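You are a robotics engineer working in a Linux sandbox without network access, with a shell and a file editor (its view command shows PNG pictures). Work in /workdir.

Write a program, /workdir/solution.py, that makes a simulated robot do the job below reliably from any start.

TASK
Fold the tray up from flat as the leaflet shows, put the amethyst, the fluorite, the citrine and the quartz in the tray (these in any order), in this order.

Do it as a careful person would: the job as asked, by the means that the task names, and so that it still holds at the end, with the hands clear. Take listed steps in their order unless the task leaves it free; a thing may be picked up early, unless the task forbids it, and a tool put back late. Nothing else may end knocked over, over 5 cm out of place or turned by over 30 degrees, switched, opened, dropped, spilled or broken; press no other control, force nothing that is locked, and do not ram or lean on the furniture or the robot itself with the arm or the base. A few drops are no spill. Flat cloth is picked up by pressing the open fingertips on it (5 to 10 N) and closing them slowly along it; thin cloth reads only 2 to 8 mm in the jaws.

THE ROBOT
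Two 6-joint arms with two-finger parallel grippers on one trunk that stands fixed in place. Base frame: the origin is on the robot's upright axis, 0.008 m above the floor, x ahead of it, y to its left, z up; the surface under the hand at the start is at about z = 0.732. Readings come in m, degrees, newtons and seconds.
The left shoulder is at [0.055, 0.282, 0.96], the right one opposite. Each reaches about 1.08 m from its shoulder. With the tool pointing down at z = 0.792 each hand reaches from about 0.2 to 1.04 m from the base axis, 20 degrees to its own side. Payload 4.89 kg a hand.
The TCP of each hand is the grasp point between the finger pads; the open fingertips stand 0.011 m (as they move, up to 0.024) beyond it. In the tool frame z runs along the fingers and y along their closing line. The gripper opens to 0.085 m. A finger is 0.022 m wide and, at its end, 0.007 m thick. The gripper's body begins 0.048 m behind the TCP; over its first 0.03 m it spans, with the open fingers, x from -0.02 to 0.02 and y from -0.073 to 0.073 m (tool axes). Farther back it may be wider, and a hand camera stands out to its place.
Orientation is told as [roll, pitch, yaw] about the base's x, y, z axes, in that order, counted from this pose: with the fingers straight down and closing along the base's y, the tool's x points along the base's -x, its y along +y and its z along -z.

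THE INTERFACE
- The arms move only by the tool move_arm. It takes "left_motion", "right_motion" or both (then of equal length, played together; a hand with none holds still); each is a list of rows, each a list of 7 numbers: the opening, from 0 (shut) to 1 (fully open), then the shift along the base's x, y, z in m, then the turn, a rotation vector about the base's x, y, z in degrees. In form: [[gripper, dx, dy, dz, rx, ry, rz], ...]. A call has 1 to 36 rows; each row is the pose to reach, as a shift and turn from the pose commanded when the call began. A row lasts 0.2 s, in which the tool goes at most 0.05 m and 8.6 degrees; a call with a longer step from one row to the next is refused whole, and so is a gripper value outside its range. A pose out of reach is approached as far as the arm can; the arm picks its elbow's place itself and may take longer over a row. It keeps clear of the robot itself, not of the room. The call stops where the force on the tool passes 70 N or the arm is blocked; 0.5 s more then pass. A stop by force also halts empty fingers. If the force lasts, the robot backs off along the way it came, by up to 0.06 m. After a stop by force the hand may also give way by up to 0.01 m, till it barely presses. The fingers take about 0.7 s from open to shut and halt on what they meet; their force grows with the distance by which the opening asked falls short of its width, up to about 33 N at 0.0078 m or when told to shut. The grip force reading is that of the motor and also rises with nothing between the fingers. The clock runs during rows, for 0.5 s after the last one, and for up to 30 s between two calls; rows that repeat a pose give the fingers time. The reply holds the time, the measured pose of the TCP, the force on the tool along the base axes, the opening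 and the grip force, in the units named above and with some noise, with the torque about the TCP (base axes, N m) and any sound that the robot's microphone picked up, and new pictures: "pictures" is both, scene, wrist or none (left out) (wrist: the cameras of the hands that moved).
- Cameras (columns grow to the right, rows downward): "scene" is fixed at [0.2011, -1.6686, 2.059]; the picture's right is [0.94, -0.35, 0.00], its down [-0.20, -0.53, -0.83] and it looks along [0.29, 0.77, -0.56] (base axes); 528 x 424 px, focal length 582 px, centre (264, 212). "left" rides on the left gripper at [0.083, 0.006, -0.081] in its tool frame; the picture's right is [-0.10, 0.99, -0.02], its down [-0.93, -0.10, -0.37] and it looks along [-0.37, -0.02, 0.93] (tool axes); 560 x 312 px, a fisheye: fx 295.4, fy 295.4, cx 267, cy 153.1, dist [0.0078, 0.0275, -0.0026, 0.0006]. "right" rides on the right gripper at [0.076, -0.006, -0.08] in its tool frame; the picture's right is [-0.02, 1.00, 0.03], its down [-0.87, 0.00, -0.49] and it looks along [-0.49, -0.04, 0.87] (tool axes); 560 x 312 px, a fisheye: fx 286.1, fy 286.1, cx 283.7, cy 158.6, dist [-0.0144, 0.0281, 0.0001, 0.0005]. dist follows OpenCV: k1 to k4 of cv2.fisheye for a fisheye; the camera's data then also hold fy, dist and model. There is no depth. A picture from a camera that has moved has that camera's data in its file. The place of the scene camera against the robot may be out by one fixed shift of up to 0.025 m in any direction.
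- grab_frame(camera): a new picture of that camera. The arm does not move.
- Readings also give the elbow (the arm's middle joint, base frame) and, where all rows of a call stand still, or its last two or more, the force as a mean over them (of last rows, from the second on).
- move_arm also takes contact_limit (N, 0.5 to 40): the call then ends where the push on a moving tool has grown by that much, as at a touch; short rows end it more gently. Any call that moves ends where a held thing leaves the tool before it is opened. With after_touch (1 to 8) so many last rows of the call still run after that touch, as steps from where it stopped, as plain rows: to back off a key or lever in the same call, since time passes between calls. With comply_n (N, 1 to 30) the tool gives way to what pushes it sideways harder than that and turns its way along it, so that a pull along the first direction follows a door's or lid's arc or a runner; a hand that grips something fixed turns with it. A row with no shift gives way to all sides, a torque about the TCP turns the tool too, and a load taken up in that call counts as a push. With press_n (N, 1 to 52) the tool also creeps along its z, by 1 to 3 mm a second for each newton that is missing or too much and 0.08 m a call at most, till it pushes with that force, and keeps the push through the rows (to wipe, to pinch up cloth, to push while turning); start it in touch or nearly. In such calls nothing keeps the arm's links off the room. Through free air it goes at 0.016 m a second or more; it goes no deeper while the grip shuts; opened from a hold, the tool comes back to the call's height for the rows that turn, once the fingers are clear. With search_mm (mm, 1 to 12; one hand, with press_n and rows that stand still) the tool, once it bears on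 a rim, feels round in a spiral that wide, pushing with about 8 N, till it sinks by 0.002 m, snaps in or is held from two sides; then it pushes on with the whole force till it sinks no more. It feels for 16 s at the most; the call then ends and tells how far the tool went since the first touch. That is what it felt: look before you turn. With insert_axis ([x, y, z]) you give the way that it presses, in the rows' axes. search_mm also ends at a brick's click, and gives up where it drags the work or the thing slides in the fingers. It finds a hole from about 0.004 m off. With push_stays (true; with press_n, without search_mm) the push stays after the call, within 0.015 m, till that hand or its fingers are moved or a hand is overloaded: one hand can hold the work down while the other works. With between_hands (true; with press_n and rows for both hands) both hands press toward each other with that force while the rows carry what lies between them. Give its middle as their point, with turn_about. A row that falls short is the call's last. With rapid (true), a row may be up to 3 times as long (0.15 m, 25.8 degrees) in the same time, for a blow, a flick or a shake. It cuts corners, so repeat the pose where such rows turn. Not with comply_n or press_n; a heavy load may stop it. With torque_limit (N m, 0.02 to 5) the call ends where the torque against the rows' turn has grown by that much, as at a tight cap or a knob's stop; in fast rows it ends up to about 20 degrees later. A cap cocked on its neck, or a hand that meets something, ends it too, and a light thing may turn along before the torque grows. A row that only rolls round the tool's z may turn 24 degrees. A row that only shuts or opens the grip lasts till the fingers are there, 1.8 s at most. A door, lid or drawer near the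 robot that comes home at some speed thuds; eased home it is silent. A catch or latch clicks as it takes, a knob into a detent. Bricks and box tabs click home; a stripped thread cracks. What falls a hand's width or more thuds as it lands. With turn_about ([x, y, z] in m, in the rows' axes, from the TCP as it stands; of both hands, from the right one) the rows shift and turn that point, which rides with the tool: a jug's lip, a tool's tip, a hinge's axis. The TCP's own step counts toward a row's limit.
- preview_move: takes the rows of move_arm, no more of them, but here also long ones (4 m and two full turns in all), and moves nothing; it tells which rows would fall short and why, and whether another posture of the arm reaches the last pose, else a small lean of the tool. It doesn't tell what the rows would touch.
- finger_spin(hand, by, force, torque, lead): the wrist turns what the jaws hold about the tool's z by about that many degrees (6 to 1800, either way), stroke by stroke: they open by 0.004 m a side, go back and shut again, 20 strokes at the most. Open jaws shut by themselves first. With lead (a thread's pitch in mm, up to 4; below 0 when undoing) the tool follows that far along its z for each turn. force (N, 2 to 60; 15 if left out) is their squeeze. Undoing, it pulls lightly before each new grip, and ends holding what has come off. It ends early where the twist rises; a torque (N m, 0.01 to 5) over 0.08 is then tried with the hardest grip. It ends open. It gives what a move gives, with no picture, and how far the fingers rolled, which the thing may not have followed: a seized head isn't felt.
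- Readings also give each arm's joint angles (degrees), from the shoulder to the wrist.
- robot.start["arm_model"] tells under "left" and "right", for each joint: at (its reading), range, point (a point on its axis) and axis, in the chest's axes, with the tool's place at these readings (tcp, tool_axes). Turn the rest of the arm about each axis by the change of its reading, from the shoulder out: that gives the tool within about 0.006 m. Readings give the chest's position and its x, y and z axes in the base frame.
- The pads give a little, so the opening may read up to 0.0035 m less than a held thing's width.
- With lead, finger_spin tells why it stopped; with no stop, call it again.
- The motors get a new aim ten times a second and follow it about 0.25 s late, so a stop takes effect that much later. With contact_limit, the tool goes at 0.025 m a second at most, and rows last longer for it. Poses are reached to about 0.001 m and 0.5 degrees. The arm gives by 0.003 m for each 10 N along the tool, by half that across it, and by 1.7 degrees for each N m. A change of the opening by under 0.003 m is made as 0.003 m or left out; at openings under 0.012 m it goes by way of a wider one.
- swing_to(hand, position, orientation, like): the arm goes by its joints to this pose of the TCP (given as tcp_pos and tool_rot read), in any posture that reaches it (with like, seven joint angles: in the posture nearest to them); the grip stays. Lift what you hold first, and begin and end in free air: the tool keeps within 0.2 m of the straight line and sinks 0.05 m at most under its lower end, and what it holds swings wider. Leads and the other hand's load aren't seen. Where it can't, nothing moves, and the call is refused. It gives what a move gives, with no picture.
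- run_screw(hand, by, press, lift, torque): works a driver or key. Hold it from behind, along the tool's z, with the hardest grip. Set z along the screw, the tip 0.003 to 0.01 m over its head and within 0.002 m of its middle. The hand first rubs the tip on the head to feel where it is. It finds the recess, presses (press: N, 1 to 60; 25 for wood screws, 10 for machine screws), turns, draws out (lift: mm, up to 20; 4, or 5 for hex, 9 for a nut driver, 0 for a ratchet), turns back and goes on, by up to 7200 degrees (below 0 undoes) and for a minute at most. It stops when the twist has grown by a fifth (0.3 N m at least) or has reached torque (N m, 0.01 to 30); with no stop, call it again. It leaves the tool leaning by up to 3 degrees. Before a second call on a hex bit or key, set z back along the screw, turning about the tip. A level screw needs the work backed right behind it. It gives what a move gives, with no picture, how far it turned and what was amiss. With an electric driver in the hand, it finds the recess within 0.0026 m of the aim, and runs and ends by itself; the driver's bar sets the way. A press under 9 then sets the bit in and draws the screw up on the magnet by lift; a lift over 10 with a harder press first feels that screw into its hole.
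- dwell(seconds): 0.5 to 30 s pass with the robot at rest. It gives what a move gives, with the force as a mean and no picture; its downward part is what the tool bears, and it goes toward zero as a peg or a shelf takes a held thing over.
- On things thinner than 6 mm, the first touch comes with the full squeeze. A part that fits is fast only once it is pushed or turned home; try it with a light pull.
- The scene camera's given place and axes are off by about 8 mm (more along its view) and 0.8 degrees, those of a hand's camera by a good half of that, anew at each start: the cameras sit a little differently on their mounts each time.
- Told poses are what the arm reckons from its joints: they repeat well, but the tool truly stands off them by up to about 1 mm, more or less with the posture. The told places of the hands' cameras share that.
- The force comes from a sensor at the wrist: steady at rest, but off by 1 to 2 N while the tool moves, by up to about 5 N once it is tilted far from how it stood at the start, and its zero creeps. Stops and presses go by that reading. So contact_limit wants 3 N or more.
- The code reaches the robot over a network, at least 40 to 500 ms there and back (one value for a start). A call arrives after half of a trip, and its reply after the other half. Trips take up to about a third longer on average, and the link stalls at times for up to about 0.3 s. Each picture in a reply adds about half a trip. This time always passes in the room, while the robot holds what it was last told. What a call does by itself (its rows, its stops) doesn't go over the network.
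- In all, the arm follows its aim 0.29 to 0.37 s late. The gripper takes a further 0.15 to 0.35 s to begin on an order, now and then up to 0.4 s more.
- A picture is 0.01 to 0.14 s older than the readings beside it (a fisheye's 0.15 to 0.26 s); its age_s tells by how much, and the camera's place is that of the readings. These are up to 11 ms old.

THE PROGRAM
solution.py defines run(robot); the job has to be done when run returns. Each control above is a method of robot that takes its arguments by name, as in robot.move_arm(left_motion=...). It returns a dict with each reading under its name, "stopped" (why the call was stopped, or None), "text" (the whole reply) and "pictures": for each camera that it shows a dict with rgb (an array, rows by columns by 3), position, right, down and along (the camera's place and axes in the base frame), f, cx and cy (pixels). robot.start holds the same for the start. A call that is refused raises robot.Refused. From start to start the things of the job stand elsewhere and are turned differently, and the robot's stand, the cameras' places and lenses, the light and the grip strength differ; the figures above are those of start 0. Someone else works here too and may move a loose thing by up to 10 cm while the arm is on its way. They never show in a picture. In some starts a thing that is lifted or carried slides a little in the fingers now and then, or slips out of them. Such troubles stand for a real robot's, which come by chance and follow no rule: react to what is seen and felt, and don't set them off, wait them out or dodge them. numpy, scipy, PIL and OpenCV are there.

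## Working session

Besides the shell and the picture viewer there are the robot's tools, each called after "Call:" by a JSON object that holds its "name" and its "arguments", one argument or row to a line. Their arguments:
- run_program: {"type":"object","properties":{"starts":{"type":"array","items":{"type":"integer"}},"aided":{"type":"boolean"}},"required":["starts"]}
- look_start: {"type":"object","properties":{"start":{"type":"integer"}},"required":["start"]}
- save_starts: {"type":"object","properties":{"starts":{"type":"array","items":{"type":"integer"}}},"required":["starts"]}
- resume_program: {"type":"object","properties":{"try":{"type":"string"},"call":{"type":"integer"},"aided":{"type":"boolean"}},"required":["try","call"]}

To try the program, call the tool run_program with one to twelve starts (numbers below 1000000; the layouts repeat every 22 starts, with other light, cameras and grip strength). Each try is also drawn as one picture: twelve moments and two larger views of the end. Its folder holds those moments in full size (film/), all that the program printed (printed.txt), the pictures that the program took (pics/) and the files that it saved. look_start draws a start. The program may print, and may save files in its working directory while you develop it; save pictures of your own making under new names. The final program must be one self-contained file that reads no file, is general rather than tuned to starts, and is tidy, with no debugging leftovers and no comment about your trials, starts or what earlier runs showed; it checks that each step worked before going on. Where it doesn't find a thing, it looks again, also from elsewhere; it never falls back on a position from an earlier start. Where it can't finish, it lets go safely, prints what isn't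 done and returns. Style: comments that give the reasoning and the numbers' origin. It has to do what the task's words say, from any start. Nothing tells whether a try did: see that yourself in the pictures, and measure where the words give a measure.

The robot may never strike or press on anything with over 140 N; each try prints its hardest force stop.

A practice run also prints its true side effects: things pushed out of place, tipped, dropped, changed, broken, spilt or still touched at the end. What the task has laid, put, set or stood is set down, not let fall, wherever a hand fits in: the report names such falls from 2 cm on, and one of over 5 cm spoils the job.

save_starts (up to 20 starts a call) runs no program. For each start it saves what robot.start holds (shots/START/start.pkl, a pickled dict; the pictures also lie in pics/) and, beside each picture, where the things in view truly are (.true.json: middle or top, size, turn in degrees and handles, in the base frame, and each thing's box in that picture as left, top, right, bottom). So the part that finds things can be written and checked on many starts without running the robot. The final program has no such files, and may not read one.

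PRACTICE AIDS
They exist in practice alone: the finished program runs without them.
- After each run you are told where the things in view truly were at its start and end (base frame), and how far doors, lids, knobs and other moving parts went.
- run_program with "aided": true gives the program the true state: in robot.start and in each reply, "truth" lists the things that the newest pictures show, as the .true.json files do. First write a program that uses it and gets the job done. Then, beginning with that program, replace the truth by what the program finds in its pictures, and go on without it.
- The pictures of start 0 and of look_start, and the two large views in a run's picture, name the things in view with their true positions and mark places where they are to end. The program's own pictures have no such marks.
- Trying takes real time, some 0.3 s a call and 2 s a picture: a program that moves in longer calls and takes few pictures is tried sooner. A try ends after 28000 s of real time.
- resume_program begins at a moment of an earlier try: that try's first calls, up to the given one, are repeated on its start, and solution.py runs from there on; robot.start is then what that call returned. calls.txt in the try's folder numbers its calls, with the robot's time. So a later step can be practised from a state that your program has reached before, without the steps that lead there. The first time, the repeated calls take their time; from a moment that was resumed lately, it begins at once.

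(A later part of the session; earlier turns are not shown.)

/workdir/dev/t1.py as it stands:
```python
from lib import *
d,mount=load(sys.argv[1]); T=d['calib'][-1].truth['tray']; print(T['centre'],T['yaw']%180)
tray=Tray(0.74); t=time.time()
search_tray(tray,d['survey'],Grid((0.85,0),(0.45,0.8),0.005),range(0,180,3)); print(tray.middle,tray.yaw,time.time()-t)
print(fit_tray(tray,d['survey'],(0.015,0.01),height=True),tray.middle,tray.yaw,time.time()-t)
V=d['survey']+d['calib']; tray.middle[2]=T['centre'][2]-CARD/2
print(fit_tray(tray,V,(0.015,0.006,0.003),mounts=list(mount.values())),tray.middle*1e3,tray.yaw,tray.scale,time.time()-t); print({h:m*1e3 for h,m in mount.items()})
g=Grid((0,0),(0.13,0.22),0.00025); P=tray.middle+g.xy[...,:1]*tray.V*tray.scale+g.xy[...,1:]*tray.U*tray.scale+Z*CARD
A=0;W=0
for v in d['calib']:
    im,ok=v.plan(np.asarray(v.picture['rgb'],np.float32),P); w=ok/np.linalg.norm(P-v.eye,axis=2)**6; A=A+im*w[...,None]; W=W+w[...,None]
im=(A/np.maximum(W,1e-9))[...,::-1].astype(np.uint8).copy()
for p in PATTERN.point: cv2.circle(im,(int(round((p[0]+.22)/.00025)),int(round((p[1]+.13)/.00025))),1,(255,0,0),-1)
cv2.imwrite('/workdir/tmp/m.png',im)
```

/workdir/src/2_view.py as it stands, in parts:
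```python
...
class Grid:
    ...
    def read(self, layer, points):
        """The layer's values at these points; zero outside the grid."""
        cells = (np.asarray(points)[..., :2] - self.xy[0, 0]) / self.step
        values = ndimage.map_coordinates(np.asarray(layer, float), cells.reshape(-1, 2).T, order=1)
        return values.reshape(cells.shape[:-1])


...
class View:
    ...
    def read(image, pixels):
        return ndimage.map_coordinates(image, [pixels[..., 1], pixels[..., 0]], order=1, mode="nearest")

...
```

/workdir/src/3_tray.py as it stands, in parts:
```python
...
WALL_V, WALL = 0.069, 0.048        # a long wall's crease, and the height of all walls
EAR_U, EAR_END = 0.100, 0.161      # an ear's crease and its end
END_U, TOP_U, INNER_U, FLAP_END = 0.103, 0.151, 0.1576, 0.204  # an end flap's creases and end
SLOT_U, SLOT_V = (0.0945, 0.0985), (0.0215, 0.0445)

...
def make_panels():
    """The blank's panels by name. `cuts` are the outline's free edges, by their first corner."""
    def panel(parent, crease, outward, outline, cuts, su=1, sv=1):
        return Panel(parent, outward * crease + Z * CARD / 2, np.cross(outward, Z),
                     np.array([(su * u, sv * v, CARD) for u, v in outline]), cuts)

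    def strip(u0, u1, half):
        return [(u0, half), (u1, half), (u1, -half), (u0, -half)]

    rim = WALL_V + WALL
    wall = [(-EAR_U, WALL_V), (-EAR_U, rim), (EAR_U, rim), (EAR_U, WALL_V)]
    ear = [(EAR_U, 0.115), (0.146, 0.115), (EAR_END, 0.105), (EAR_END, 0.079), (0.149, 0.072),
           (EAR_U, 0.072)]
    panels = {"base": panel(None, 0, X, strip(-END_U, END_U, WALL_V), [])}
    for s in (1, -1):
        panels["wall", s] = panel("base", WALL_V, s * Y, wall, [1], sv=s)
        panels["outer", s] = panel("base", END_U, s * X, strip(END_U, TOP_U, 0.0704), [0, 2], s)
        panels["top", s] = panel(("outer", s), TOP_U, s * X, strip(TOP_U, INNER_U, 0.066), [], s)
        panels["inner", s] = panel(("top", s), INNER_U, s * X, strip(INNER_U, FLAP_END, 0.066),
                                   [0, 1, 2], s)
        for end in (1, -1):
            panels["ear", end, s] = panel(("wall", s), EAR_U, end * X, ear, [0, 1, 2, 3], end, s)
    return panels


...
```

View /workdir/tmp/m.png

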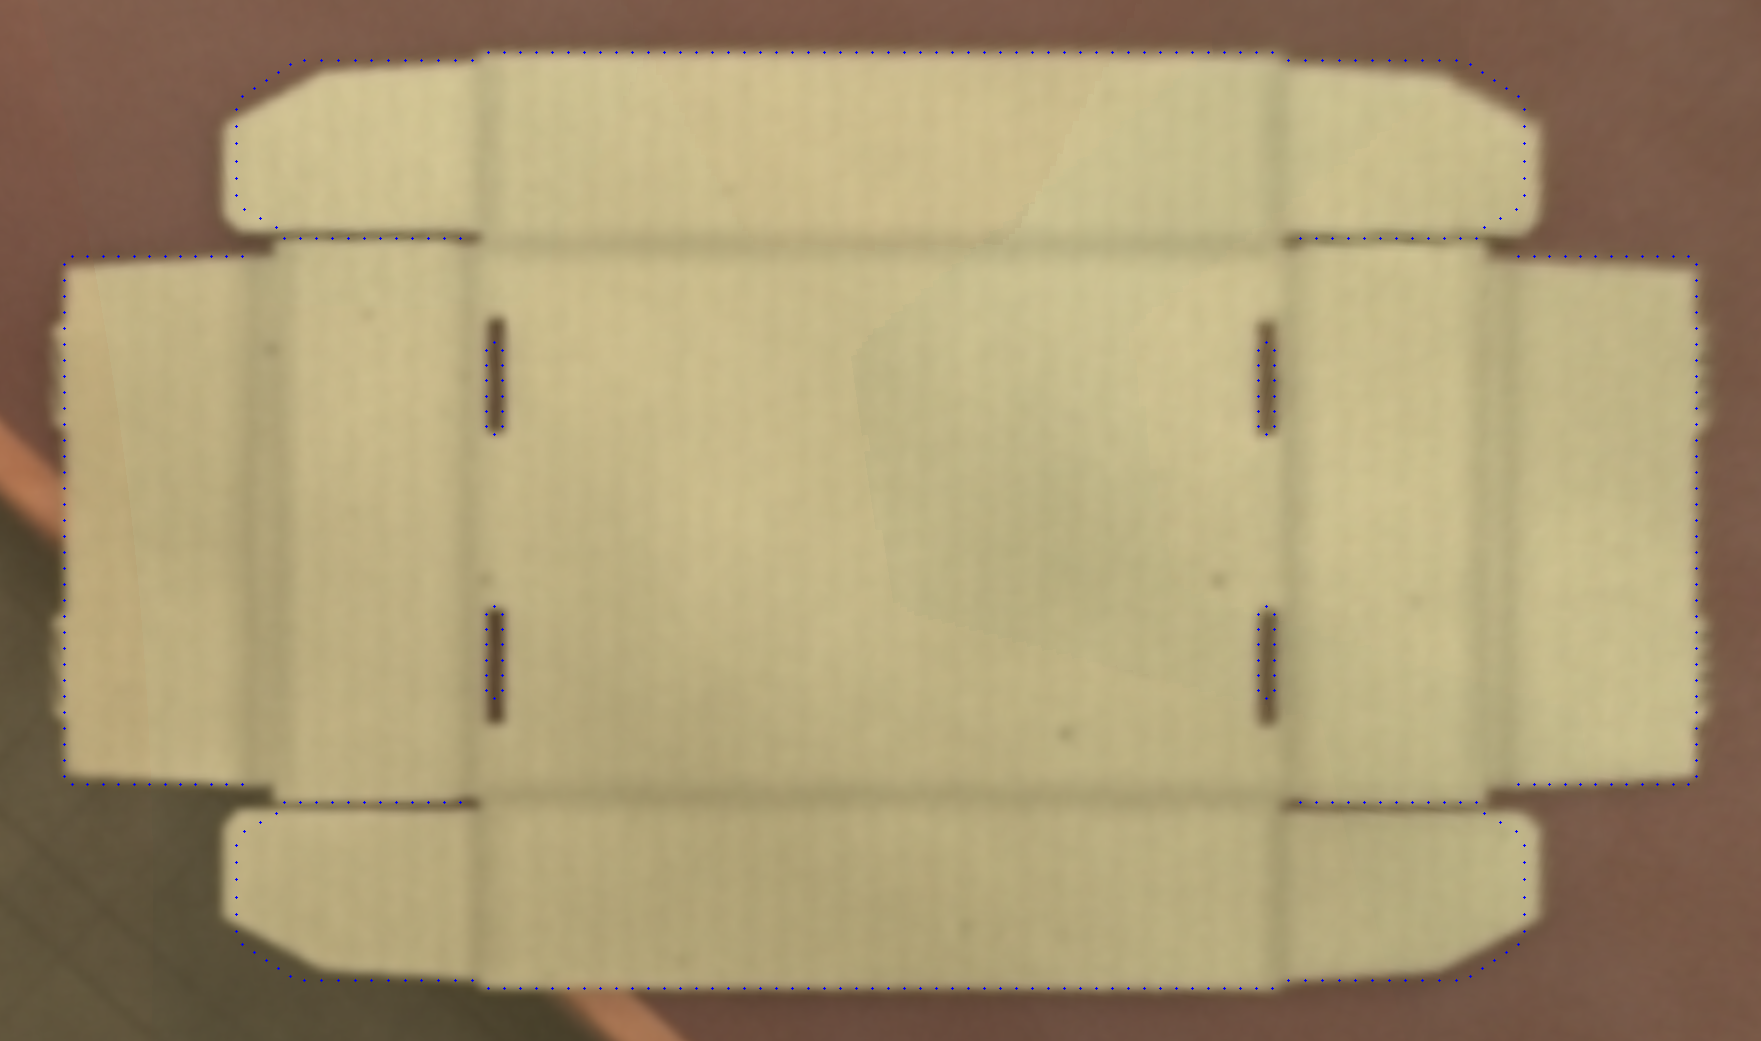

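```bash
cd /workdir && python3 - <<'E'
s=open('src/3_tray.py').read()
s=s.replace("EAR_U, EAR_END = 0.100, 0.161 ","EAR_U, EAR_END = 0.100, 0.165 ")
s=s.replace("SLOT_U, SLOT_V = (0.0945, 0.0985), (0.0215, 0.0445)","SLOT_U, SLOT_V = (0.0943, 0.0987), (0.0215, 0.0505)")
s=s.replace('''    ear = [(EAR_U, 0.115), (0.146, 0.115), (EAR_END, 0.105), (EAR_END, 0.079), (0.149, 0.072),
           (EAR_U, 0.072)]
''','''    ear = [(EAR_U, 0.1145), (0.141, 0.112), (EAR_END, 0.0995), (EAR_END, 0.073), (EAR_U, 0.072)]
    inner = [(INNER_U, 0.066), (FLAP_END, 0.0635), (FLAP_END, -0.0635), (INNER_U, -0.066)]
''')
s=s.replace('''s * X, strip(INNER_U, FLAP_END, 0.066),
                                   [0, 1, 2], s)''','''s * X, inner, [0, 1, 2], s)''').replace("ear, [0, 1, 2, 3], end, s)","ear, [0, 1, 2], end, s)").replace("0.0704","0.070")
open('src/3_tray.py','w').write(s)
E
python3 dev/t1.py runs/022_start118
cat src/1_core.py dev/collect1.py > solution.py
```

```text
[0.824, 0.177, 0.746] 49.0
[0.82 0.18 0.74] 48 0.2883617877960205
[1.    0.989 1.    0.967 1.    0.992] [0.821 0.179 0.742] 49.555712753051324 0.45441102981567383
[1.    1.    1.    0.997 1.    1.    1.    1.    1.    1.   ] [824.549 177.149 744.6  ] 49.27181304296775 1.0033910947904514 0.8341436386108398
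{'left': array([-0.901,  1.459, -3.887, -9.96 , -1.968,  5.589]), 'right': array([-3.544, -0.15 , -2.399, -2.114, -0.686, -2.248])}
```

Call:
{"name": "run_program", "arguments": {
  "starts": [110,111,112,113,114,115,116,117,119,120,121],
  "aided": true
}}

```text
start 110: the program ran to its end; ended at 52 s after 33 calls; force stops 0; side effects: none; picture: runs/023_start110/film.png
truly, at the start (base frame, m): tray middle [0.842, 0.044, 0.733], turned -106.0 degrees; amethyst middle [0.997, 0.379, 0.753], turned 118.0 degrees; tray inside top [0.846, 0.042, 0.735], turned -106.0 degrees; fluorite middle [0.695, 0.186, 0.754], turned 96.0 degrees; citrine middle [0.824, -0.307, 0.754], turned 114.0 degrees; quartz middle [0.724, -0.272, 0.752], turned 90.0 degrees; tray right inner wall middle [0.791, -0.131, 0.733], turned to 0.0 degrees (shut 90.0, open 0.0); tray right wall top middle [0.799, -0.105, 0.733], turned to 0.0 degrees (shut 90.0, open 0.0); tray right front ear middle [0.718, -0.056, 0.733], turned to 0.0 degrees (shut 90.0, open 0.0); tray right outer wall middle [0.807, -0.079, 0.733], turned to 0.0 degrees (shut 90.0, open 0.0); mounted finch middle [0.915, -0.512, 0.809], turned -148.0 degrees; tray left front ear middle [0.79, 0.194, 0.733], turned to 0.0 degrees (shut 90.0, open 0.0); tray right back ear middle [0.894, -0.107, 0.733], turned to 0.0 degrees (shut 90.0, open 0.0); tray front wall middle [0.752, 0.069, 0.733], turned to 0.0 degrees (shut 90.0, open 0.0)
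truly, at the end (base frame, m): tray middle [0.842, 0.044, 0.733], turned -106.0 degrees; amethyst middle [0.997, 0.379, 0.753], turned 118.0 degrees; tray inside top [0.846, 0.042, 0.735], turned -106.0 degrees; fluorite middle [0.695, 0.186, 0.754], turned 96.0 degrees; citrine middle [0.824, -0.307, 0.754], turned 114.0 degrees; quartz middle [0.724, -0.272, 0.752], turned 90.0 degrees
truly, parts that move: tray right inner wall turns from 90 (shut) to 0 (open) degrees: 0 at the start, 0 to 0 on the way, 0 at the end; tray right wall top turns from 90 (shut) to 0 (open) degrees: 0 at the start, 0 to 0 on the way, 0 at the end; tray right front ear turns from 90 (shut) to 0 (open) degrees: 0 at the start, 0 to 0 on the way, 0 at the end; tray right outer wall turns from 90 (shut) to 0 (open) degrees: 0 at the start, 0 to 0 on the way, 0 at the end; tray left front ear turns from 90 (shut) to 0 (open) degrees: 0 at the start, 0 to 0 on the way, 0 at the end; tray right back ear turns from 90 (shut) to 0 (open) degrees: 0 at the start, 0 to 0 on the way, 0 at the end; tray front wall turns from 90 (shut) to 0 (open) degrees: 0 at the start, 0 to 0 on the way, 0 at the end; tray left outer wall turns from 90 (shut) to 0 (open) degrees: 0 at the start, 0 to 0 on the way, 0 at the end

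start 111: the program ran to its end; ended at 53 s after 33 calls; force stops 0; side effects: none; picture: runs/023_start111/film.png
truly, at the start (base frame, m): tray middle [0.766, 0.246, 0.737], turned 138.0 degrees; amethyst middle [0.736, 0.575, 0.757], turned 91.0 degrees; tray inside top [0.763, 0.243, 0.738], turned 138.0 degrees; fluorite middle [0.961, 0.454, 0.757], turned 36.0 degrees; citrine middle [0.733, -0.031, 0.757], turned 154.0 degrees; quartz middle [0.828, -0.013, 0.756], turned -130.0 degrees; tray right inner wall middle [0.631, 0.368, 0.737], turned to 0.0 degrees (shut 90.0, open 0.0); tray right wall top middle [0.651, 0.35, 0.737], turned to 0.0 degrees (shut 90.0, open 0.0); tray right outer wall middle [0.671, 0.332, 0.737], turned to 0.0 degrees (shut 90.0, open 0.0); tray right front ear middle [0.731, 0.402, 0.737], turned to 0.0 degrees (shut 90.0, open 0.0); tray right back ear middle [0.607, 0.266, 0.737], turned to 0.0 degrees (shut 90.0, open 0.0); tray left back ear middle [0.801, 0.091, 0.737], turned to 0.0 degrees (shut 90.0, open 0.0); tray front wall middle [0.828, 0.315, 0.737], turned to 0.0 degrees (shut 90.0, open 0.0); tray back wall middle [0.703, 0.177, 0.737], turned to 0.0 degrees (shut 90.0, open 0.0); plaster tub middle [0.667, 0.729, 0.785], turned 109.0 degrees; tray left outer wall middle [0.86, 0.161, 0.737], turned to 0.0 degrees (shut 90.0, open 0.0)
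truly, at the end (base frame, m): tray middle [0.766, 0.246, 0.737], turned 138.0 degrees; amethyst middle [0.736, 0.575, 0.757], turned 91.0 degrees; tray inside top [0.763, 0.243, 0.738], turned 138.0 degrees; fluorite middle [0.961, 0.454, 0.757], turned 36.0 degrees; citrine middle [0.733, -0.031, 0.757], turned 154.0 degrees; quartz middle [0.828, -0.013, 0.756], turned -130.0 degrees; tray right inner wall middle [0.631, 0.368, 0.737], turned to 0.0 degrees (shut 90.0, open 0.0); tray right wall top middle [0.651, 0.35, 0.737], turned to 0.0 degrees (shut 90.0, open 0.0); tray right outer wall middle [0.671, 0.332, 0.737], turned to 0.0 degrees (shut 90.0, open 0.0); tray right front ear middle [0.731, 0.402, 0.737], turned to 0.0 degrees (shut 90.0, open 0.0); tray right back ear middle [0.607, 0.266, 0.737], turned to 0.0 degrees (shut 90.0, open 0.0); plaster tub middle [0.667, 0.729, 0.785], turned 109.0 degrees; tray front wall middle [0.828, 0.315, 0.737], turned to 0.0 degrees (shut 90.0, open 0.0)
truly, parts that move: tray right inner wall turns from 90 (shut) to 0 (open) degrees: 0 at the start, 0 to 0 on the way, 0 at the end; tray right wall top turns from 90 (shut) to 0 (open) degrees: 0 at the start, 0 to 0 on the way, 0 at the end; tray right outer wall turns from 90 (shut) to 0 (open) degrees: 0 at the start, 0 to 0 on the way, 0 at the end; tray right front ear turns from 90 (shut) to 0 (open) degrees: 0 at the start, 0 to 0 on the way, 0 at the end; tray right back ear turns from 90 (shut) to 0 (open) degrees: 0 at the start, 0 to 0 on the way, 0 at the end; tray left back ear turns from 90 (shut) to 0 (open) degrees: 0 at the start, 0 to 0 on the way, 0 at the end; tray front wall turns from 90 (shut) to 0 (open) degrees: 0 at the start, 0 to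 0 on the way, 0 at the end; tray back wall turns from 90 (shut) to 0 (open) degrees: 0 at the start, 0 to 0 on the way, 0 at the end

start 112: the program ran to its end; ended at 53 s after 33 calls; force stops 0; side effects: none; picture: runs/023_start112/film.png
truly, at the start (base frame, m): tray middle [0.852, -0.056, 0.743], turned 109.0 degrees; amethyst middle [0.925, 0.287, 0.762], turned 72.0 degrees; tray inside top [0.849, -0.057, 0.744], turned 109.0 degrees; fluorite middle [0.983, 0.077, 0.763], turned -40.0 degrees; citrine middle [0.739, -0.286, 0.765], turned -148.0 degrees; quartz middle [0.727, -0.396, 0.761], turned -17.0 degrees; tray right inner wall middle [0.793, 0.116, 0.743], turned to 0.0 degrees (shut 90.0, open 0.0); tray right back ear middle [0.723, 0.037, 0.743], turned to 0.0 degrees (shut 90.0, open 0.0); tray right wall top middle [0.801, 0.091, 0.743], turned to 0.0 degrees (shut 90.0, open 0.0); tray right outer wall middle [0.81, 0.065, 0.743], turned to 0.0 degrees (shut 90.0, open 0.0); tray right front ear middle [0.896, 0.098, 0.743], turned to 0.0 degrees (shut 90.0, open 0.0); tray back wall middle [0.764, -0.086, 0.743], turned to 0.0 degrees (shut 90.0, open 0.0); tray left back ear middle [0.808, -0.209, 0.743], turned to 0.0 degrees (shut 90.0, open 0.0); specimen jar middle [0.825, -0.553, 0.809], turned 153.0 degrees
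truly, at the end (base frame, m): tray middle [0.852, -0.056, 0.743], turned 109.0 degrees; amethyst middle [0.925, 0.287, 0.762], turned 72.0 degrees; tray inside top [0.849, -0.057, 0.744], turned 109.0 degrees; fluorite middle [0.983, 0.077, 0.763], turned -40.0 degrees; citrine middle [0.739, -0.286, 0.765], turned -148.0 degrees; quartz middle [0.727, -0.396, 0.761], turned -17.0 degrees; specimen jar middle [0.825, -0.553, 0.809], turned 153.0 degrees
truly, parts that move: tray right inner wall turns from 90 (shut) to 0 (open) degrees: 0 at the start, 0 to 0 on the way, 0 at the end; tray right back ear turns from 90 (shut) to 0 (open) degrees: 0 at the start, 0 to 0 on the way, 0 at the end; tray right wall top turns from 90 (shut) to 0 (open) degrees: 0 at the start, 0 to 0 on the way, 0 at the end; tray right outer wall turns from 90 (shut) to 0 (open) degrees: 0 at the start, 0 to 0 on the way, 0 at the end; tray right front ear turns from 90 (shut) to 0 (open) degrees: 0 at the start, 0 to 0 on the way, 0 at the end; tray back wall turns from 90 (shut) to 0 (open) degrees: 0 at the start, 0 to 0 on the way, 0 at the end; tray left back ear turns from 90 (shut) to 0 (open) degrees: 0 at the start, 0 to 0 on the way, 0 at the end; tray left inner wall turns from 90 (shut) to 0 (open) degrees: 0 at the start, 0 to 0 on the way, 0 at the end

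start 113: the program ran to its end; ended at 54 s after 33 calls; force stops 0; side effects: none; picture: runs/023_start113/film.png
truly, at the start (base frame, m): tray middle [0.781, 0.079, 0.747], turned -96.0 degrees; amethyst middle [0.774, 0.43, 0.768], turned 24.0 degrees; tray inside top [0.785, 0.079, 0.748], turned -96.0 degrees; fluorite middle [0.867, 0.351, 0.767], turned -156.0 degrees; citrine middle [0.859, -0.192, 0.768], turned 62.0 degrees; quartz middle [0.699, -0.346, 0.766], turned -129.0 degrees; tray right inner wall middle [0.762, -0.102, 0.747], turned to 0.0 degrees (shut 90.0, open 0.0); tray right wall top middle [0.765, -0.075, 0.747], turned to 0.0 degrees (shut 90.0, open 0.0); tray right front ear middle [0.676, -0.041, 0.747], turned to 0.0 degrees (shut 90.0, open 0.0); tray right outer wall middle [0.768, -0.048, 0.747], turned to 0.0 degrees (shut 90.0, open 0.0); tray left front ear middle [0.703, 0.218, 0.747], turned to 0.0 degrees (shut 90.0, open 0.0); tray right back ear middle [0.859, -0.06, 0.747], turned to 0.0 degrees (shut 90.0, open 0.0); tray left inner wall middle [0.8, 0.26, 0.747], turned to 0.0 degrees (shut 90.0, open 0.0); tray left wall top middle [0.797, 0.233, 0.747], turned to 0.0 degrees (shut 90.0, open 0.0); tray left outer wall middle [0.794, 0.206, 0.747], turned to 0.0 degrees (shut 90.0, open 0.0); tray front wall middle [0.689, 0.089, 0.747], turned to 0.0 degrees (shut 90.0, open 0.0)
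truly, at the end (base frame, m): tray middle [0.781, 0.079, 0.747], turned -96.0 degrees; amethyst middle [0.774, 0.43, 0.768], turned 24.0 degrees; tray inside top [0.785, 0.079, 0.748], turned -96.0 degrees; fluorite middle [0.867, 0.351, 0.767], turned -156.0 degrees; citrine middle [0.859, -0.192, 0.768], turned 62.0 degrees; quartz middle [0.699, -0.346, 0.766], turned -129.0 degrees; mounted finch middle [0.769, 0.64, 0.822], turned 106.0 degrees; tray left front ear middle [0.703, 0.218, 0.747], turned to 0.0 degrees (shut 90.0, open 0.0); tray left inner wall middle [0.8, 0.26, 0.747], turned to 0.0 degrees (shut 90.0, open 0.0); tray left wall top middle [0.797, 0.233, 0.747], turned to 0.0 degrees (shut 90.0, open 0.0)
truly, parts that move: tray right inner wall turns from 90 (shut) to 0 (open) degrees: 0 at the start, 0 to 0 on the way, 0 at the end; tray right wall top turns from 90 (shut) to 0 (open) degrees: 0 at the start, 0 to 0 on the way, 0 at the end; tray right front ear turns from 90 (shut) to 0 (open) degrees: 0 at the start, 0 to 0 on the way, 0 at the end; tray right outer wall turns from 90 (shut) to 0 (open) degrees: 0 at the start, 0 to 0 on the way, 0 at the end; tray left front ear turns from 90 (shut) to 0 (open) degrees: 0 at the start, 0 to 0 on the way, 0 at the end; tray right back ear turns from 90 (shut) to 0 (open) degrees: 0 at the start, 0 to 0 on the way, 0 at the end; tray left inner wall turns from 90 (shut) to 0 (open) degrees: 0 at the start, 0 to 0 on the way, 0 at the end; tray left wall top turns from 90 (shut) to 0 (open) degrees: 0 at the start, 0 to 0 on the way, 0 at the end

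start 114: the program ran to its end; ended at 54 s after 33 calls; force stops 0; side effects: none; picture: runs/023_start114/film.png
truly, at the start (base frame, m): tray middle [0.788, -0.093, 0.746], turned 81.0 degrees; amethyst middle [1.011, 0.222, 0.768], turned 131.0 degrees; tray inside top [0.784, -0.093, 0.748], turned 81.0 degrees; fluorite middle [0.834, 0.25, 0.769], turned -133.0 degrees; citrine middle [0.706, -0.409, 0.768], turned 65.0 degrees; quartz middle [0.984, -0.117, 0.765], turned -99.0 degrees; tray left inner wall middle [0.759, -0.273, 0.746], turned to 0.0 degrees (shut 90.0, open 0.0); tray left wall top middle [0.764, -0.246, 0.746], turned to 0.0 degrees (shut 90.0, open 0.0); tray left back ear middle [0.677, -0.207, 0.746], turned to 0.0 degrees (shut 90.0, open 0.0); tray left outer wall middle [0.768, -0.219, 0.746], turned to 0.0 degrees (shut 90.0, open 0.0); tray left front ear middle [0.858, -0.237, 0.746], turned to 0.0 degrees (shut 90.0, open 0.0); tray right back ear middle [0.719, 0.05, 0.746], turned to 0.0 degrees (shut 90.0, open 0.0); tray back wall middle [0.696, -0.078, 0.746], turned to 0.0 degrees (shut 90.0, open 0.0); tray right inner wall middle [0.817, 0.086, 0.746], turned to 0.0 degrees (shut 90.0, open 0.0); tray right wall top middle [0.813, 0.06, 0.746], turned to 0.0 degrees (shut 90.0, open 0.0); tray right outer wall middle [0.809, 0.033, 0.746], turned to 0.0 degrees (shut 90.0, open 0.0)
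truly, at the end (base frame, m): tray middle [0.788, -0.093, 0.746], turned 81.0 degrees; amethyst middle [1.011, 0.222, 0.768], turned 131.0 degrees; tray inside top [0.784, -0.093, 0.748], turned 81.0 degrees; fluorite middle [0.834, 0.25, 0.769], turned -133.0 degrees; citrine middle [0.706, -0.409, 0.768], turned 65.0 degrees; quartz middle [0.984, -0.117, 0.765], turned -99.0 degrees; tray left inner wall middle [0.759, -0.273, 0.746], turned to 0.0 degrees (shut 90.0, open 0.0); tray left back ear middle [0.677, -0.207, 0.746], turned to 0.0 degrees (shut 90.0, open 0.0); tray left wall top middle [0.764, -0.246, 0.746], turned to 0.0 degrees (shut 90.0, open 0.0); tray left outer wall middle [0.768, -0.219, 0.746], turned to 0.0 degrees (shut 90.0, open 0.0)
truly, parts that move: tray left inner wall turns from 90 (shut) to 0 (open) degrees: 0 at the start, 0 to 0 on the way, 0 at the end; tray left wall top turns from 90 (shut) to 0 (open) degrees: 0 at the start, 0 to 0 on the way, 0 at the end; tray left back ear turns from 90 (shut) to 0 (open) degrees: 0 at the start, 0 to 0 on the way, 0 at the end; tray left outer wall turns from 90 (shut) to 0 (open) degrees: 0 at the start, 0 to 0 on the way, 0 at the end; tray left front ear turns from 90 (shut) to 0 (open) degrees: 0 at the start, 0 to 0 on the way, 0 at the end; tray right back ear turns from 90 (shut) to 0 (open) degrees: 0 at the start, 0 to 0 on the way, 0 at the end; tray back wall turns from 90 (shut) to 0 (open) degrees: 0 at the start, 0 to 0 on the way, 0 at the end; tray right inner wall turns from 90 (shut) to 0 (open) degrees: 0 at the start, 0 to 0 on the way, 0 at the end

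start 115: the program ran to its end; ended at 49 s after 33 calls; force stops 0; side effects: none; picture: runs/023_start115/film.png
truly, at the start (base frame, m): tray middle [0.792, 0.1, 0.743], turned 72.0 degrees; amethyst middle [0.722, 0.368, 0.764], turned -5.0 degrees; tray inside top [0.788, 0.101, 0.745], turned 72.0 degrees; fluorite middle [1.001, 0.417, 0.765], turned -143.0 degrees; citrine middle [0.769, -0.189, 0.765], turned 40.0 degrees; quartz middle [0.724, -0.323, 0.762], turned -162.0 degrees; tray left inner wall middle [0.735, -0.073, 0.743], turned to 0.0 degrees (shut 90.0, open 0.0); tray left wall top middle [0.744, -0.047, 0.743], turned to 0.0 degrees (shut 90.0, open 0.0); tray left outer wall middle [0.752, -0.021, 0.743], turned to 0.0 degrees (shut 90.0, open 0.0); tray left front ear middle [0.838, -0.053, 0.743], turned to 0.0 degrees (shut 90.0, open 0.0); tray left back ear middle [0.664, 0.005, 0.743], turned to 0.0 degrees (shut 90.0, open 0.0); tray right back ear middle [0.746, 0.253, 0.743], turned to 0.0 degrees (shut 90.0, open 0.0); mounted jay middle [0.949, -0.434, 0.848], turned -50.0 degrees; tray back wall middle [0.704, 0.129, 0.743], turned to 0.0 degrees (shut 90.0, open 0.0); tray right wall top middle [0.841, 0.247, 0.743], turned to 0.0 degrees (shut 90.0, open 0.0); tray right inner wall middle [0.849, 0.272, 0.743], turned to 0.0 degrees (shut 90.0, open 0.0)
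truly, at the end (base frame, m): tray middle [0.792, 0.1, 0.743], turned 72.0 degrees; amethyst middle [0.722, 0.368, 0.764], turned -5.0 degrees; tray inside top [0.788, 0.101, 0.745], turned 72.0 degrees; fluorite middle [1.001, 0.417, 0.765], turned -143.0 degrees; citrine middle [0.769, -0.189, 0.765], turned 40.0 degrees; quartz middle [0.724, -0.323, 0.762], turned -162.0 degrees; tray right back ear middle [0.746, 0.253, 0.743], turned to 0.0 degrees (shut 90.0, open 0.0); mounted jay middle [0.949, -0.434, 0.848], turned -50.0 degrees; book middle [0.907, 0.63, 0.848], turned -37.0 degrees
truly, parts that move: tray left inner wall turns from 90 (shut) to 0 (open) degrees: 0 at the start, 0 to 0 on the way, 0 at the end; tray left wall top turns from 90 (shut) to 0 (open) degrees: 0 at the start, 0 to 0 on the way, 0 at the end; tray left outer wall turns from 90 (shut) to 0 (open) degrees: 0 at the start, 0 to 0 on the way, 0 at the end; tray left front ear turns from 90 (shut) to 0 (open) degrees: 0 at the start, 0 to 0 on the way, 0 at the end; tray left back ear turns from 90 (shut) to 0 (open) degrees: 0 at the start, 0 to 0 on the way, 0 at the end; tray right back ear turns from 90 (shut) to 0 (open) degrees: 0 at the start, 0 to 0 on the way, 0 at the end; tray back wall turns from 90 (shut) to 0 (open) degrees: 0 at the start, 0 to 0 on the way, 0 at the end; tray right wall top turns from 90 (shut) to 0 (open) degrees: 0 at the start, 0 to 0 on the way, 0 at the end

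start 116: the program ran to its end; ended at 55 s after 33 calls; force stops 0; side effects: none; picture: runs/023_start116/film.png
truly, at the start (base frame, m): tray middle [0.789, 0.076, 0.748], turned -60.0 degrees; amethyst middle [0.945, 0.324, 0.767], turned -27.0 degrees; tray inside top [0.792, 0.078, 0.75], turned -60.0 degrees; fluorite middle [0.679, 0.388, 0.768], turned 169.0 degrees; citrine middle [0.817, -0.268, 0.767], turned 57.0 degrees; quartz middle [0.665, -0.124, 0.767], turned -89.0 degrees; tray left inner wall middle [0.698, 0.234, 0.748], turned to 0.0 degrees (shut 90.0, open 0.0); tray left wall top middle [0.712, 0.21, 0.748], turned to 0.0 degrees (shut 90.0, open 0.0); tray left outer wall middle [0.725, 0.187, 0.748], turned to 0.0 degrees (shut 90.0, open 0.0); tray left front ear middle [0.644, 0.143, 0.748], turned to 0.0 degrees (shut 90.0, open 0.0); tray left back ear middle [0.803, 0.235, 0.748], turned to 0.0 degrees (shut 90.0, open 0.0); specimen jar middle [0.645, -0.389, 0.818], turned -121.0 degrees; tray front wall middle [0.708, 0.03, 0.748], turned to 0.0 degrees (shut 90.0, open 0.0); tray right front ear middle [0.774, -0.083, 0.748], turned to 0.0 degrees (shut 90.0, open 0.0); tray back wall middle [0.87, 0.123, 0.748], turned to 0.0 degrees (shut 90.0, open 0.0); tray right outer wall middle [0.852, -0.034, 0.748], turned to 0.0 degrees (shut 90.0, open 0.0)
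truly, at the end (base frame, m): tray middle [0.789, 0.076, 0.748], turned -60.0 degrees; amethyst middle [0.945, 0.324, 0.767], turned -27.0 degrees; tray inside top [0.792, 0.078, 0.75], turned -60.0 degrees; fluorite middle [0.679, 0.388, 0.768], turned 169.0 degrees; citrine middle [0.817, -0.268, 0.767], turned 57.0 degrees; quartz middle [0.665, -0.124, 0.767], turned -89.0 degrees; specimen jar middle [0.645, -0.389, 0.818], turned -121.0 degrees; tray left inner wall middle [0.698, 0.234, 0.748], turned to 0.0 degrees (shut 90.0, open 0.0); tray left wall top middle [0.712, 0.21, 0.748], turned to 0.0 degrees (shut 90.0, open 0.0); tray left outer wall middle [0.725, 0.187, 0.748], turned to 0.0 degrees (shut 90.0, open 0.0); tray left back ear middle [0.803, 0.235, 0.748], turned to 0.0 degrees (shut 90.0, open 0.0)
truly, parts that move: tray left inner wall turns from 90 (shut) to 0 (open) degrees: 0 at the start, 0 to 0 on the way, 0 at the end; tray left wall top turns from 90 (shut) to 0 (open) degrees: 0 at the start, 0 to 0 on the way, 0 at the end; tray left outer wall turns from 90 (shut) to 0 (open) degrees: 0 at the start, 0 to 0 on the way, 0 at the end; tray left front ear turns from 90 (shut) to 0 (open) degrees: 0 at the start, 0 to 0 on the way, 0 at the end; tray left back ear turns from 90 (shut) to 0 (open) degrees: 0 at the start, 0 to 0 on the way, 0 at the end; tray front wall turns from 90 (shut) to 0 (open) degrees: 0 at the start, 0 to 0 on the way, 0 at the end; tray right front ear turns from 90 (shut) to 0 (open) degrees: 0 at the start, 0 to 0 on the way, 0 at the end; tray back wall turns from 90 (shut) to 0 (open) degrees: 0 at the start, 0 to 0 on the way, 0 at the end

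start 117: the program ran to its end; ended at 55 s after 33 calls; force stops 0; side effects: none; picture: runs/023_start117/film.png
truly, at the start (base frame, m): tray middle [0.751, 0.037, 0.747], turned -129.0 degrees; amethyst middle [0.908, 0.243, 0.767], turned 69.0 degrees; tray inside top [0.754, 0.034, 0.748], turned -129.0 degrees; fluorite middle [0.905, 0.332, 0.768], turned 129.0 degrees; citrine middle [0.816, -0.336, 0.766], turned -18.0 degrees; quartz middle [0.685, -0.204, 0.767], turned 43.0 degrees; tray right inner wall middle [0.637, -0.105, 0.747], turned to 0.0 degrees (shut 90.0, open 0.0); tray right wall top middle [0.654, -0.084, 0.747], turned to 0.0 degrees (shut 90.0, open 0.0); tray right front ear middle [0.598, -0.007, 0.747], turned to 0.0 degrees (shut 90.0, open 0.0); tray right outer wall middle [0.671, -0.062, 0.747], turned to 0.0 degrees (shut 90.0, open 0.0); tray right back ear middle [0.74, -0.122, 0.747], turned to 0.0 degrees (shut 90.0, open 0.0); tray front wall middle [0.679, 0.095, 0.747], turned to 0.0 degrees (shut 90.0, open 0.0); tray left front ear middle [0.762, 0.196, 0.747], turned to 0.0 degrees (shut 90.0, open 0.0); tray back wall middle [0.824, -0.022, 0.747], turned to 0.0 degrees (shut 90.0, open 0.0)
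truly, at the end (base frame, m): tray middle [0.751, 0.037, 0.747], turned -129.0 degrees; amethyst middle [0.908, 0.243, 0.767], turned 69.0 degrees; tray inside top [0.754, 0.034, 0.748], turned -129.0 degrees; fluorite middle [0.905, 0.332, 0.768], turned 129.0 degrees; citrine middle [0.816, -0.336, 0.766], turned -18.0 degrees; quartz middle [0.685, -0.204, 0.767], turned 43.0 degrees; mounted finch middle [0.756, -0.479, 0.822], turned -95.0 degrees; mounted finch middle [0.917, -0.447, 0.822], turned 146.0 degrees; tray left front ear middle [0.762, 0.196, 0.747], turned to 0.0 degrees (shut 90.0, open 0.0)
truly, parts that move: tray right inner wall turns from 90 (shut) to 0 (open) degrees: 0 at the start, 0 to 0 on the way, 0 at the end; tray right wall top turns from 90 (shut) to 0 (open) degrees: 0 at the start, 0 to 0 on the way, 0 at the end; tray right front ear turns from 90 (shut) to 0 (open) degrees: 0 at the start, 0 to 0 on the way, 0 at the end; tray right outer wall turns from 90 (shut) to 0 (open) degrees: 0 at the start, 0 to 0 on the way, 0 at the end; tray right back ear turns from 90 (shut) to 0 (open) degrees: 0 at the start, 0 to 0 on the way, 0 at the end; tray front wall turns from 90 (shut) to 0 (open) degrees: 0 at the start, 0 to 0 on the way, 0 at the end; tray left front ear turns from 90 (shut) to 0 (open) degrees: 0 at the start, 0 to 0 on the way, 0 at the end; tray back wall turns from 90 (shut) to 0 (open) degrees: 0 at the start, 0 to 0 on the way, 0 at the end

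start 119: the program ran to its end; ended at 64 s after 33 calls; force stops 0; side effects: none; picture: runs/023_start119/film.png
truly, at the start (base frame, m): tray middle [0.777, -0.077, 0.751], turned -52.0 degrees; amethyst middle [0.806, 0.358, 0.77], turned 31.0 degrees; tray inside top [0.78, -0.074, 0.752], turned -52.0 degrees; fluorite middle [0.829, 0.229, 0.77], turned 92.0 degrees; citrine middle [0.977, -0.43, 0.77], turned -128.0 degrees; quartz middle [0.963, -0.327, 0.769], turned 170.0 degrees; tray left inner wall middle [0.664, 0.066, 0.751], turned to 0.0 degrees (shut 90.0, open 0.0); tray left wall top middle [0.681, 0.045, 0.751], turned to 0.0 degrees (shut 90.0, open 0.0); tray left outer wall middle [0.698, 0.023, 0.751], turned to 0.0 degrees (shut 90.0, open 0.0); tray left front ear middle [0.624, -0.031, 0.751], turned to 0.0 degrees (shut 90.0, open 0.0); tray left back ear middle [0.768, 0.083, 0.751], turned to 0.0 degrees (shut 90.0, open 0.0)
truly, at the end (base frame, m): tray middle [0.777, -0.077, 0.751], turned -52.0 degrees; amethyst middle [0.806, 0.358, 0.77], turned 31.0 degrees; tray inside top [0.78, -0.074, 0.752], turned -52.0 degrees; fluorite middle [0.829, 0.229, 0.77], turned 92.0 degrees; citrine middle [0.977, -0.43, 0.77], turned -128.0 degrees; quartz middle [0.963, -0.327, 0.769], turned 170.0 degrees; tray right front ear middle [0.785, -0.236, 0.751], turned to 0.0 degrees (shut 90.0, open 0.0); specimen jar middle [0.919, -0.59, 0.817], turned -146.0 degrees
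truly, parts that move: tray left inner wall turns from 90 (shut) to 0 (open) degrees: 0 at the start, 0 to 0 on the way, 0 at the end; tray left wall top turns from 90 (shut) to 0 (open) degrees: 0 at the start, 0 to 0 on the way, 0 at the end; tray left outer wall turns from 90 (shut) to 0 (open) degrees: 0 at the start, 0 to 0 on the way, 0 at the end; tray left front ear turns from 90 (shut) to 0 (open) degrees: 0 at the start, 0 to 0 on the way, 0 at the end; tray left back ear turns from 90 (shut) to 0 (open) degrees: 0 at the start, 0 to 0 on the way, 0 at the end; tray front wall turns from 90 (shut) to 0 (open) degrees: 0 at the start, 0 to 0 on the way, 0 at the end; tray right front ear turns from 90 (shut) to 0 (open) degrees: 0 at the start, 0 to 0 on the way, 0 at the end; tray right outer wall turns from 90 (shut) to 0 (open) degrees: 0 at the start, 0 to 0 on the way, 0 at the end

start 120: the program ran to its end; ended at 54 s after 33 calls; force stops 0; side effects: none; picture: runs/023_start120/film.png
truly, at the start (base frame, m): tray middle [0.835, 0.101, 0.75], turned -124.0 degrees; amethyst middle [0.778, 0.308, 0.769], turned 37.0 degrees; tray inside top [0.839, 0.099, 0.752], turned -124.0 degrees; fluorite middle [0.886, 0.434, 0.772], turned -64.0 degrees; citrine middle [0.783, -0.386, 0.772], turned -111.0 degrees; quartz middle [0.945, -0.156, 0.768], turned -22.0 degrees; tray left front ear middle [0.833, 0.261, 0.75], turned to 0.0 degrees (shut 90.0, open 0.0); tray front wall middle [0.758, 0.154, 0.75], turned to 0.0 degrees (shut 90.0, open 0.0); tray left outer wall middle [0.907, 0.207, 0.75], turned to 0.0 degrees (shut 90.0, open 0.0); tray left wall top middle [0.922, 0.23, 0.75], turned to 0.0 degrees (shut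 90.0, open 0.0); tray left inner wall middle [0.937, 0.252, 0.75], turned to 0.0 degrees (shut 90.0, open 0.0); tray right front ear middle [0.686, 0.045, 0.75], turned to 0.0 degrees (shut 90.0, open 0.0); tray right inner wall middle [0.733, -0.049, 0.75], turned to 0.0 degrees (shut 90.0, open 0.0); tray right wall top middle [0.749, -0.027, 0.75], turned to 0.0 degrees (shut 90.0, open 0.0); tray right outer wall middle [0.764, -0.004, 0.75], turned to 0.0 degrees (shut 90.0, open 0.0); tray left back ear middle [0.985, 0.158, 0.75], turned to 0.0 degrees (shut 90.0, open 0.0)
truly, at the end (base frame, m): tray middle [0.835, 0.101, 0.75], turned -124.0 degrees; amethyst middle [0.778, 0.308, 0.769], turned 37.0 degrees; tray inside top [0.839, 0.099, 0.752], turned -124.0 degrees; fluorite middle [0.886, 0.434, 0.772], turned -64.0 degrees; citrine middle [0.783, -0.386, 0.772], turned -111.0 degrees; quartz middle [0.945, -0.156, 0.768], turned -22.0 degrees; bark perch log middle [0.938, -0.545, 0.857], turned 175.0 degrees; tray left front ear middle [0.833, 0.261, 0.75], turned to 0.0 degrees (shut 90.0, open 0.0)
truly, parts that move: tray left front ear turns from 90 (shut) to 0 (open) degrees: 0 at the start, 0 to 0 on the way, 0 at the end; tray front wall turns from 90 (shut) to 0 (open) degrees: 0 at the start, 0 to 0 on the way, 0 at the end; tray left outer wall turns from 90 (shut) to 0 (open) degrees: 0 at the start, 0 to 0 on the way, 0 at the end; tray left wall top turns from 90 (shut) to 0 (open) degrees: 0 at the start, 0 to 0 on the way, 0 at the end; tray left inner wall turns from 90 (shut) to 0 (open) degrees: 0 at the start, 0 to 0 on the way, 0 at the end; tray right front ear turns from 90 (shut) to 0 (open) degrees: 0 at the start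, 0 to 0 on the way, 0 at the end; tray right inner wall turns from 90 (shut) to 0 (open) degrees: 0 at the start, 0 to 0 on the way, 0 at the end; tray right wall top turns from 90 (shut) to 0 (open) degrees: 0 at the start, 0 to 0 on the way, 0 at the end

start 121: the program ran to its end; ended at 48 s after 33 calls; force stops 0; side effects: none; picture: runs/023_start121/film.png
truly, at the start (base frame, m): tray middle [0.88, -0.215, 0.736], turned -82.0 degrees; amethyst middle [0.755, 0.368, 0.757], turned -166.0 degrees; tray inside top [0.884, -0.214, 0.738], turned -82.0 degrees; fluorite middle [0.706, 0.248, 0.756], turned -134.0 degrees; citrine middle [0.646, -0.324, 0.756], turned -130.0 degrees; quartz middle [0.79, -0.459, 0.756], turned 3.0 degrees; tray right front ear middle [0.808, -0.357, 0.736], turned to 0.0 degrees (shut 90.0, open 0.0); tray front wall middle [0.788, -0.228, 0.736], turned to 0.0 degrees (shut 90.0, open 0.0); tray left front ear middle [0.771, -0.099, 0.736], turned to 0.0 degrees (shut 90.0, open 0.0); tray left inner wall middle [0.854, -0.035, 0.736], turned to 0.0 degrees (shut 90.0, open 0.0); tray left wall top middle [0.858, -0.061, 0.736], turned to 0.0 degrees (shut 90.0, open 0.0); tray right outer wall middle [0.899, -0.341, 0.736], turned to 0.0 degrees (shut 90.0, open 0.0); tray right wall top middle [0.902, -0.368, 0.736], turned to 0.0 degrees (shut 90.0, open 0.0); tray right inner wall middle [0.906, -0.394, 0.736], turned to 0.0 degrees (shut 90.0, open 0.0); tray left outer wall middle [0.862, -0.088, 0.736], turned to 0.0 degrees (shut 90.0, open 0.0)
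truly, at the end (base frame, m): tray middle [0.88, -0.215, 0.736], turned -82.0 degrees; amethyst middle [0.755, 0.368, 0.757], turned -166.0 degrees; tray inside top [0.884, -0.214, 0.738], turned -82.0 degrees; fluorite middle [0.706, 0.248, 0.756], turned -134.0 degrees; citrine middle [0.646, -0.324, 0.756], turned -130.0 degrees; quartz middle [0.79, -0.459, 0.756], turned 3.0 degrees; tray right front ear middle [0.808, -0.357, 0.736], turned to 0.0 degrees (shut 90.0, open 0.0); book middle [0.934, 0.492, 0.841], turned -65.0 degrees
truly, parts that move: tray right front ear turns from 90 (shut) to 0 (open) degrees: 0 at the start, 0 to 0 on the way, 0 at the end; tray front wall turns from 90 (shut) to 0 (open) degrees: 0 at the start, 0 to 0 on the way, 0 at the end; tray left front ear turns from 90 (shut) to 0 (open) degrees: 0 at the start, 0 to 0 on the way, 0 at the end; tray left inner wall turns from 90 (shut) to 0 (open) degrees: 0 at the start, 0 to 0 on the way, 0 at the end; tray left wall top turns from 90 (shut) to 0 (open) degrees: 0 at the start, 0 to 0 on the way, 0 at the end; tray right outer wall turns from 90 (shut) to 0 (open) degrees: 0 at the start, 0 to 0 on the way, 0 at the end; tray right wall top turns from 90 (shut) to 0 (open) degrees: 0 at the start, 0 to 0 on the way, 0 at the end; tray right inner wall turns from 90 (shut) to 0 (open) degrees: 0 at the start, 0 to 0 on the way, 0 at the end
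```

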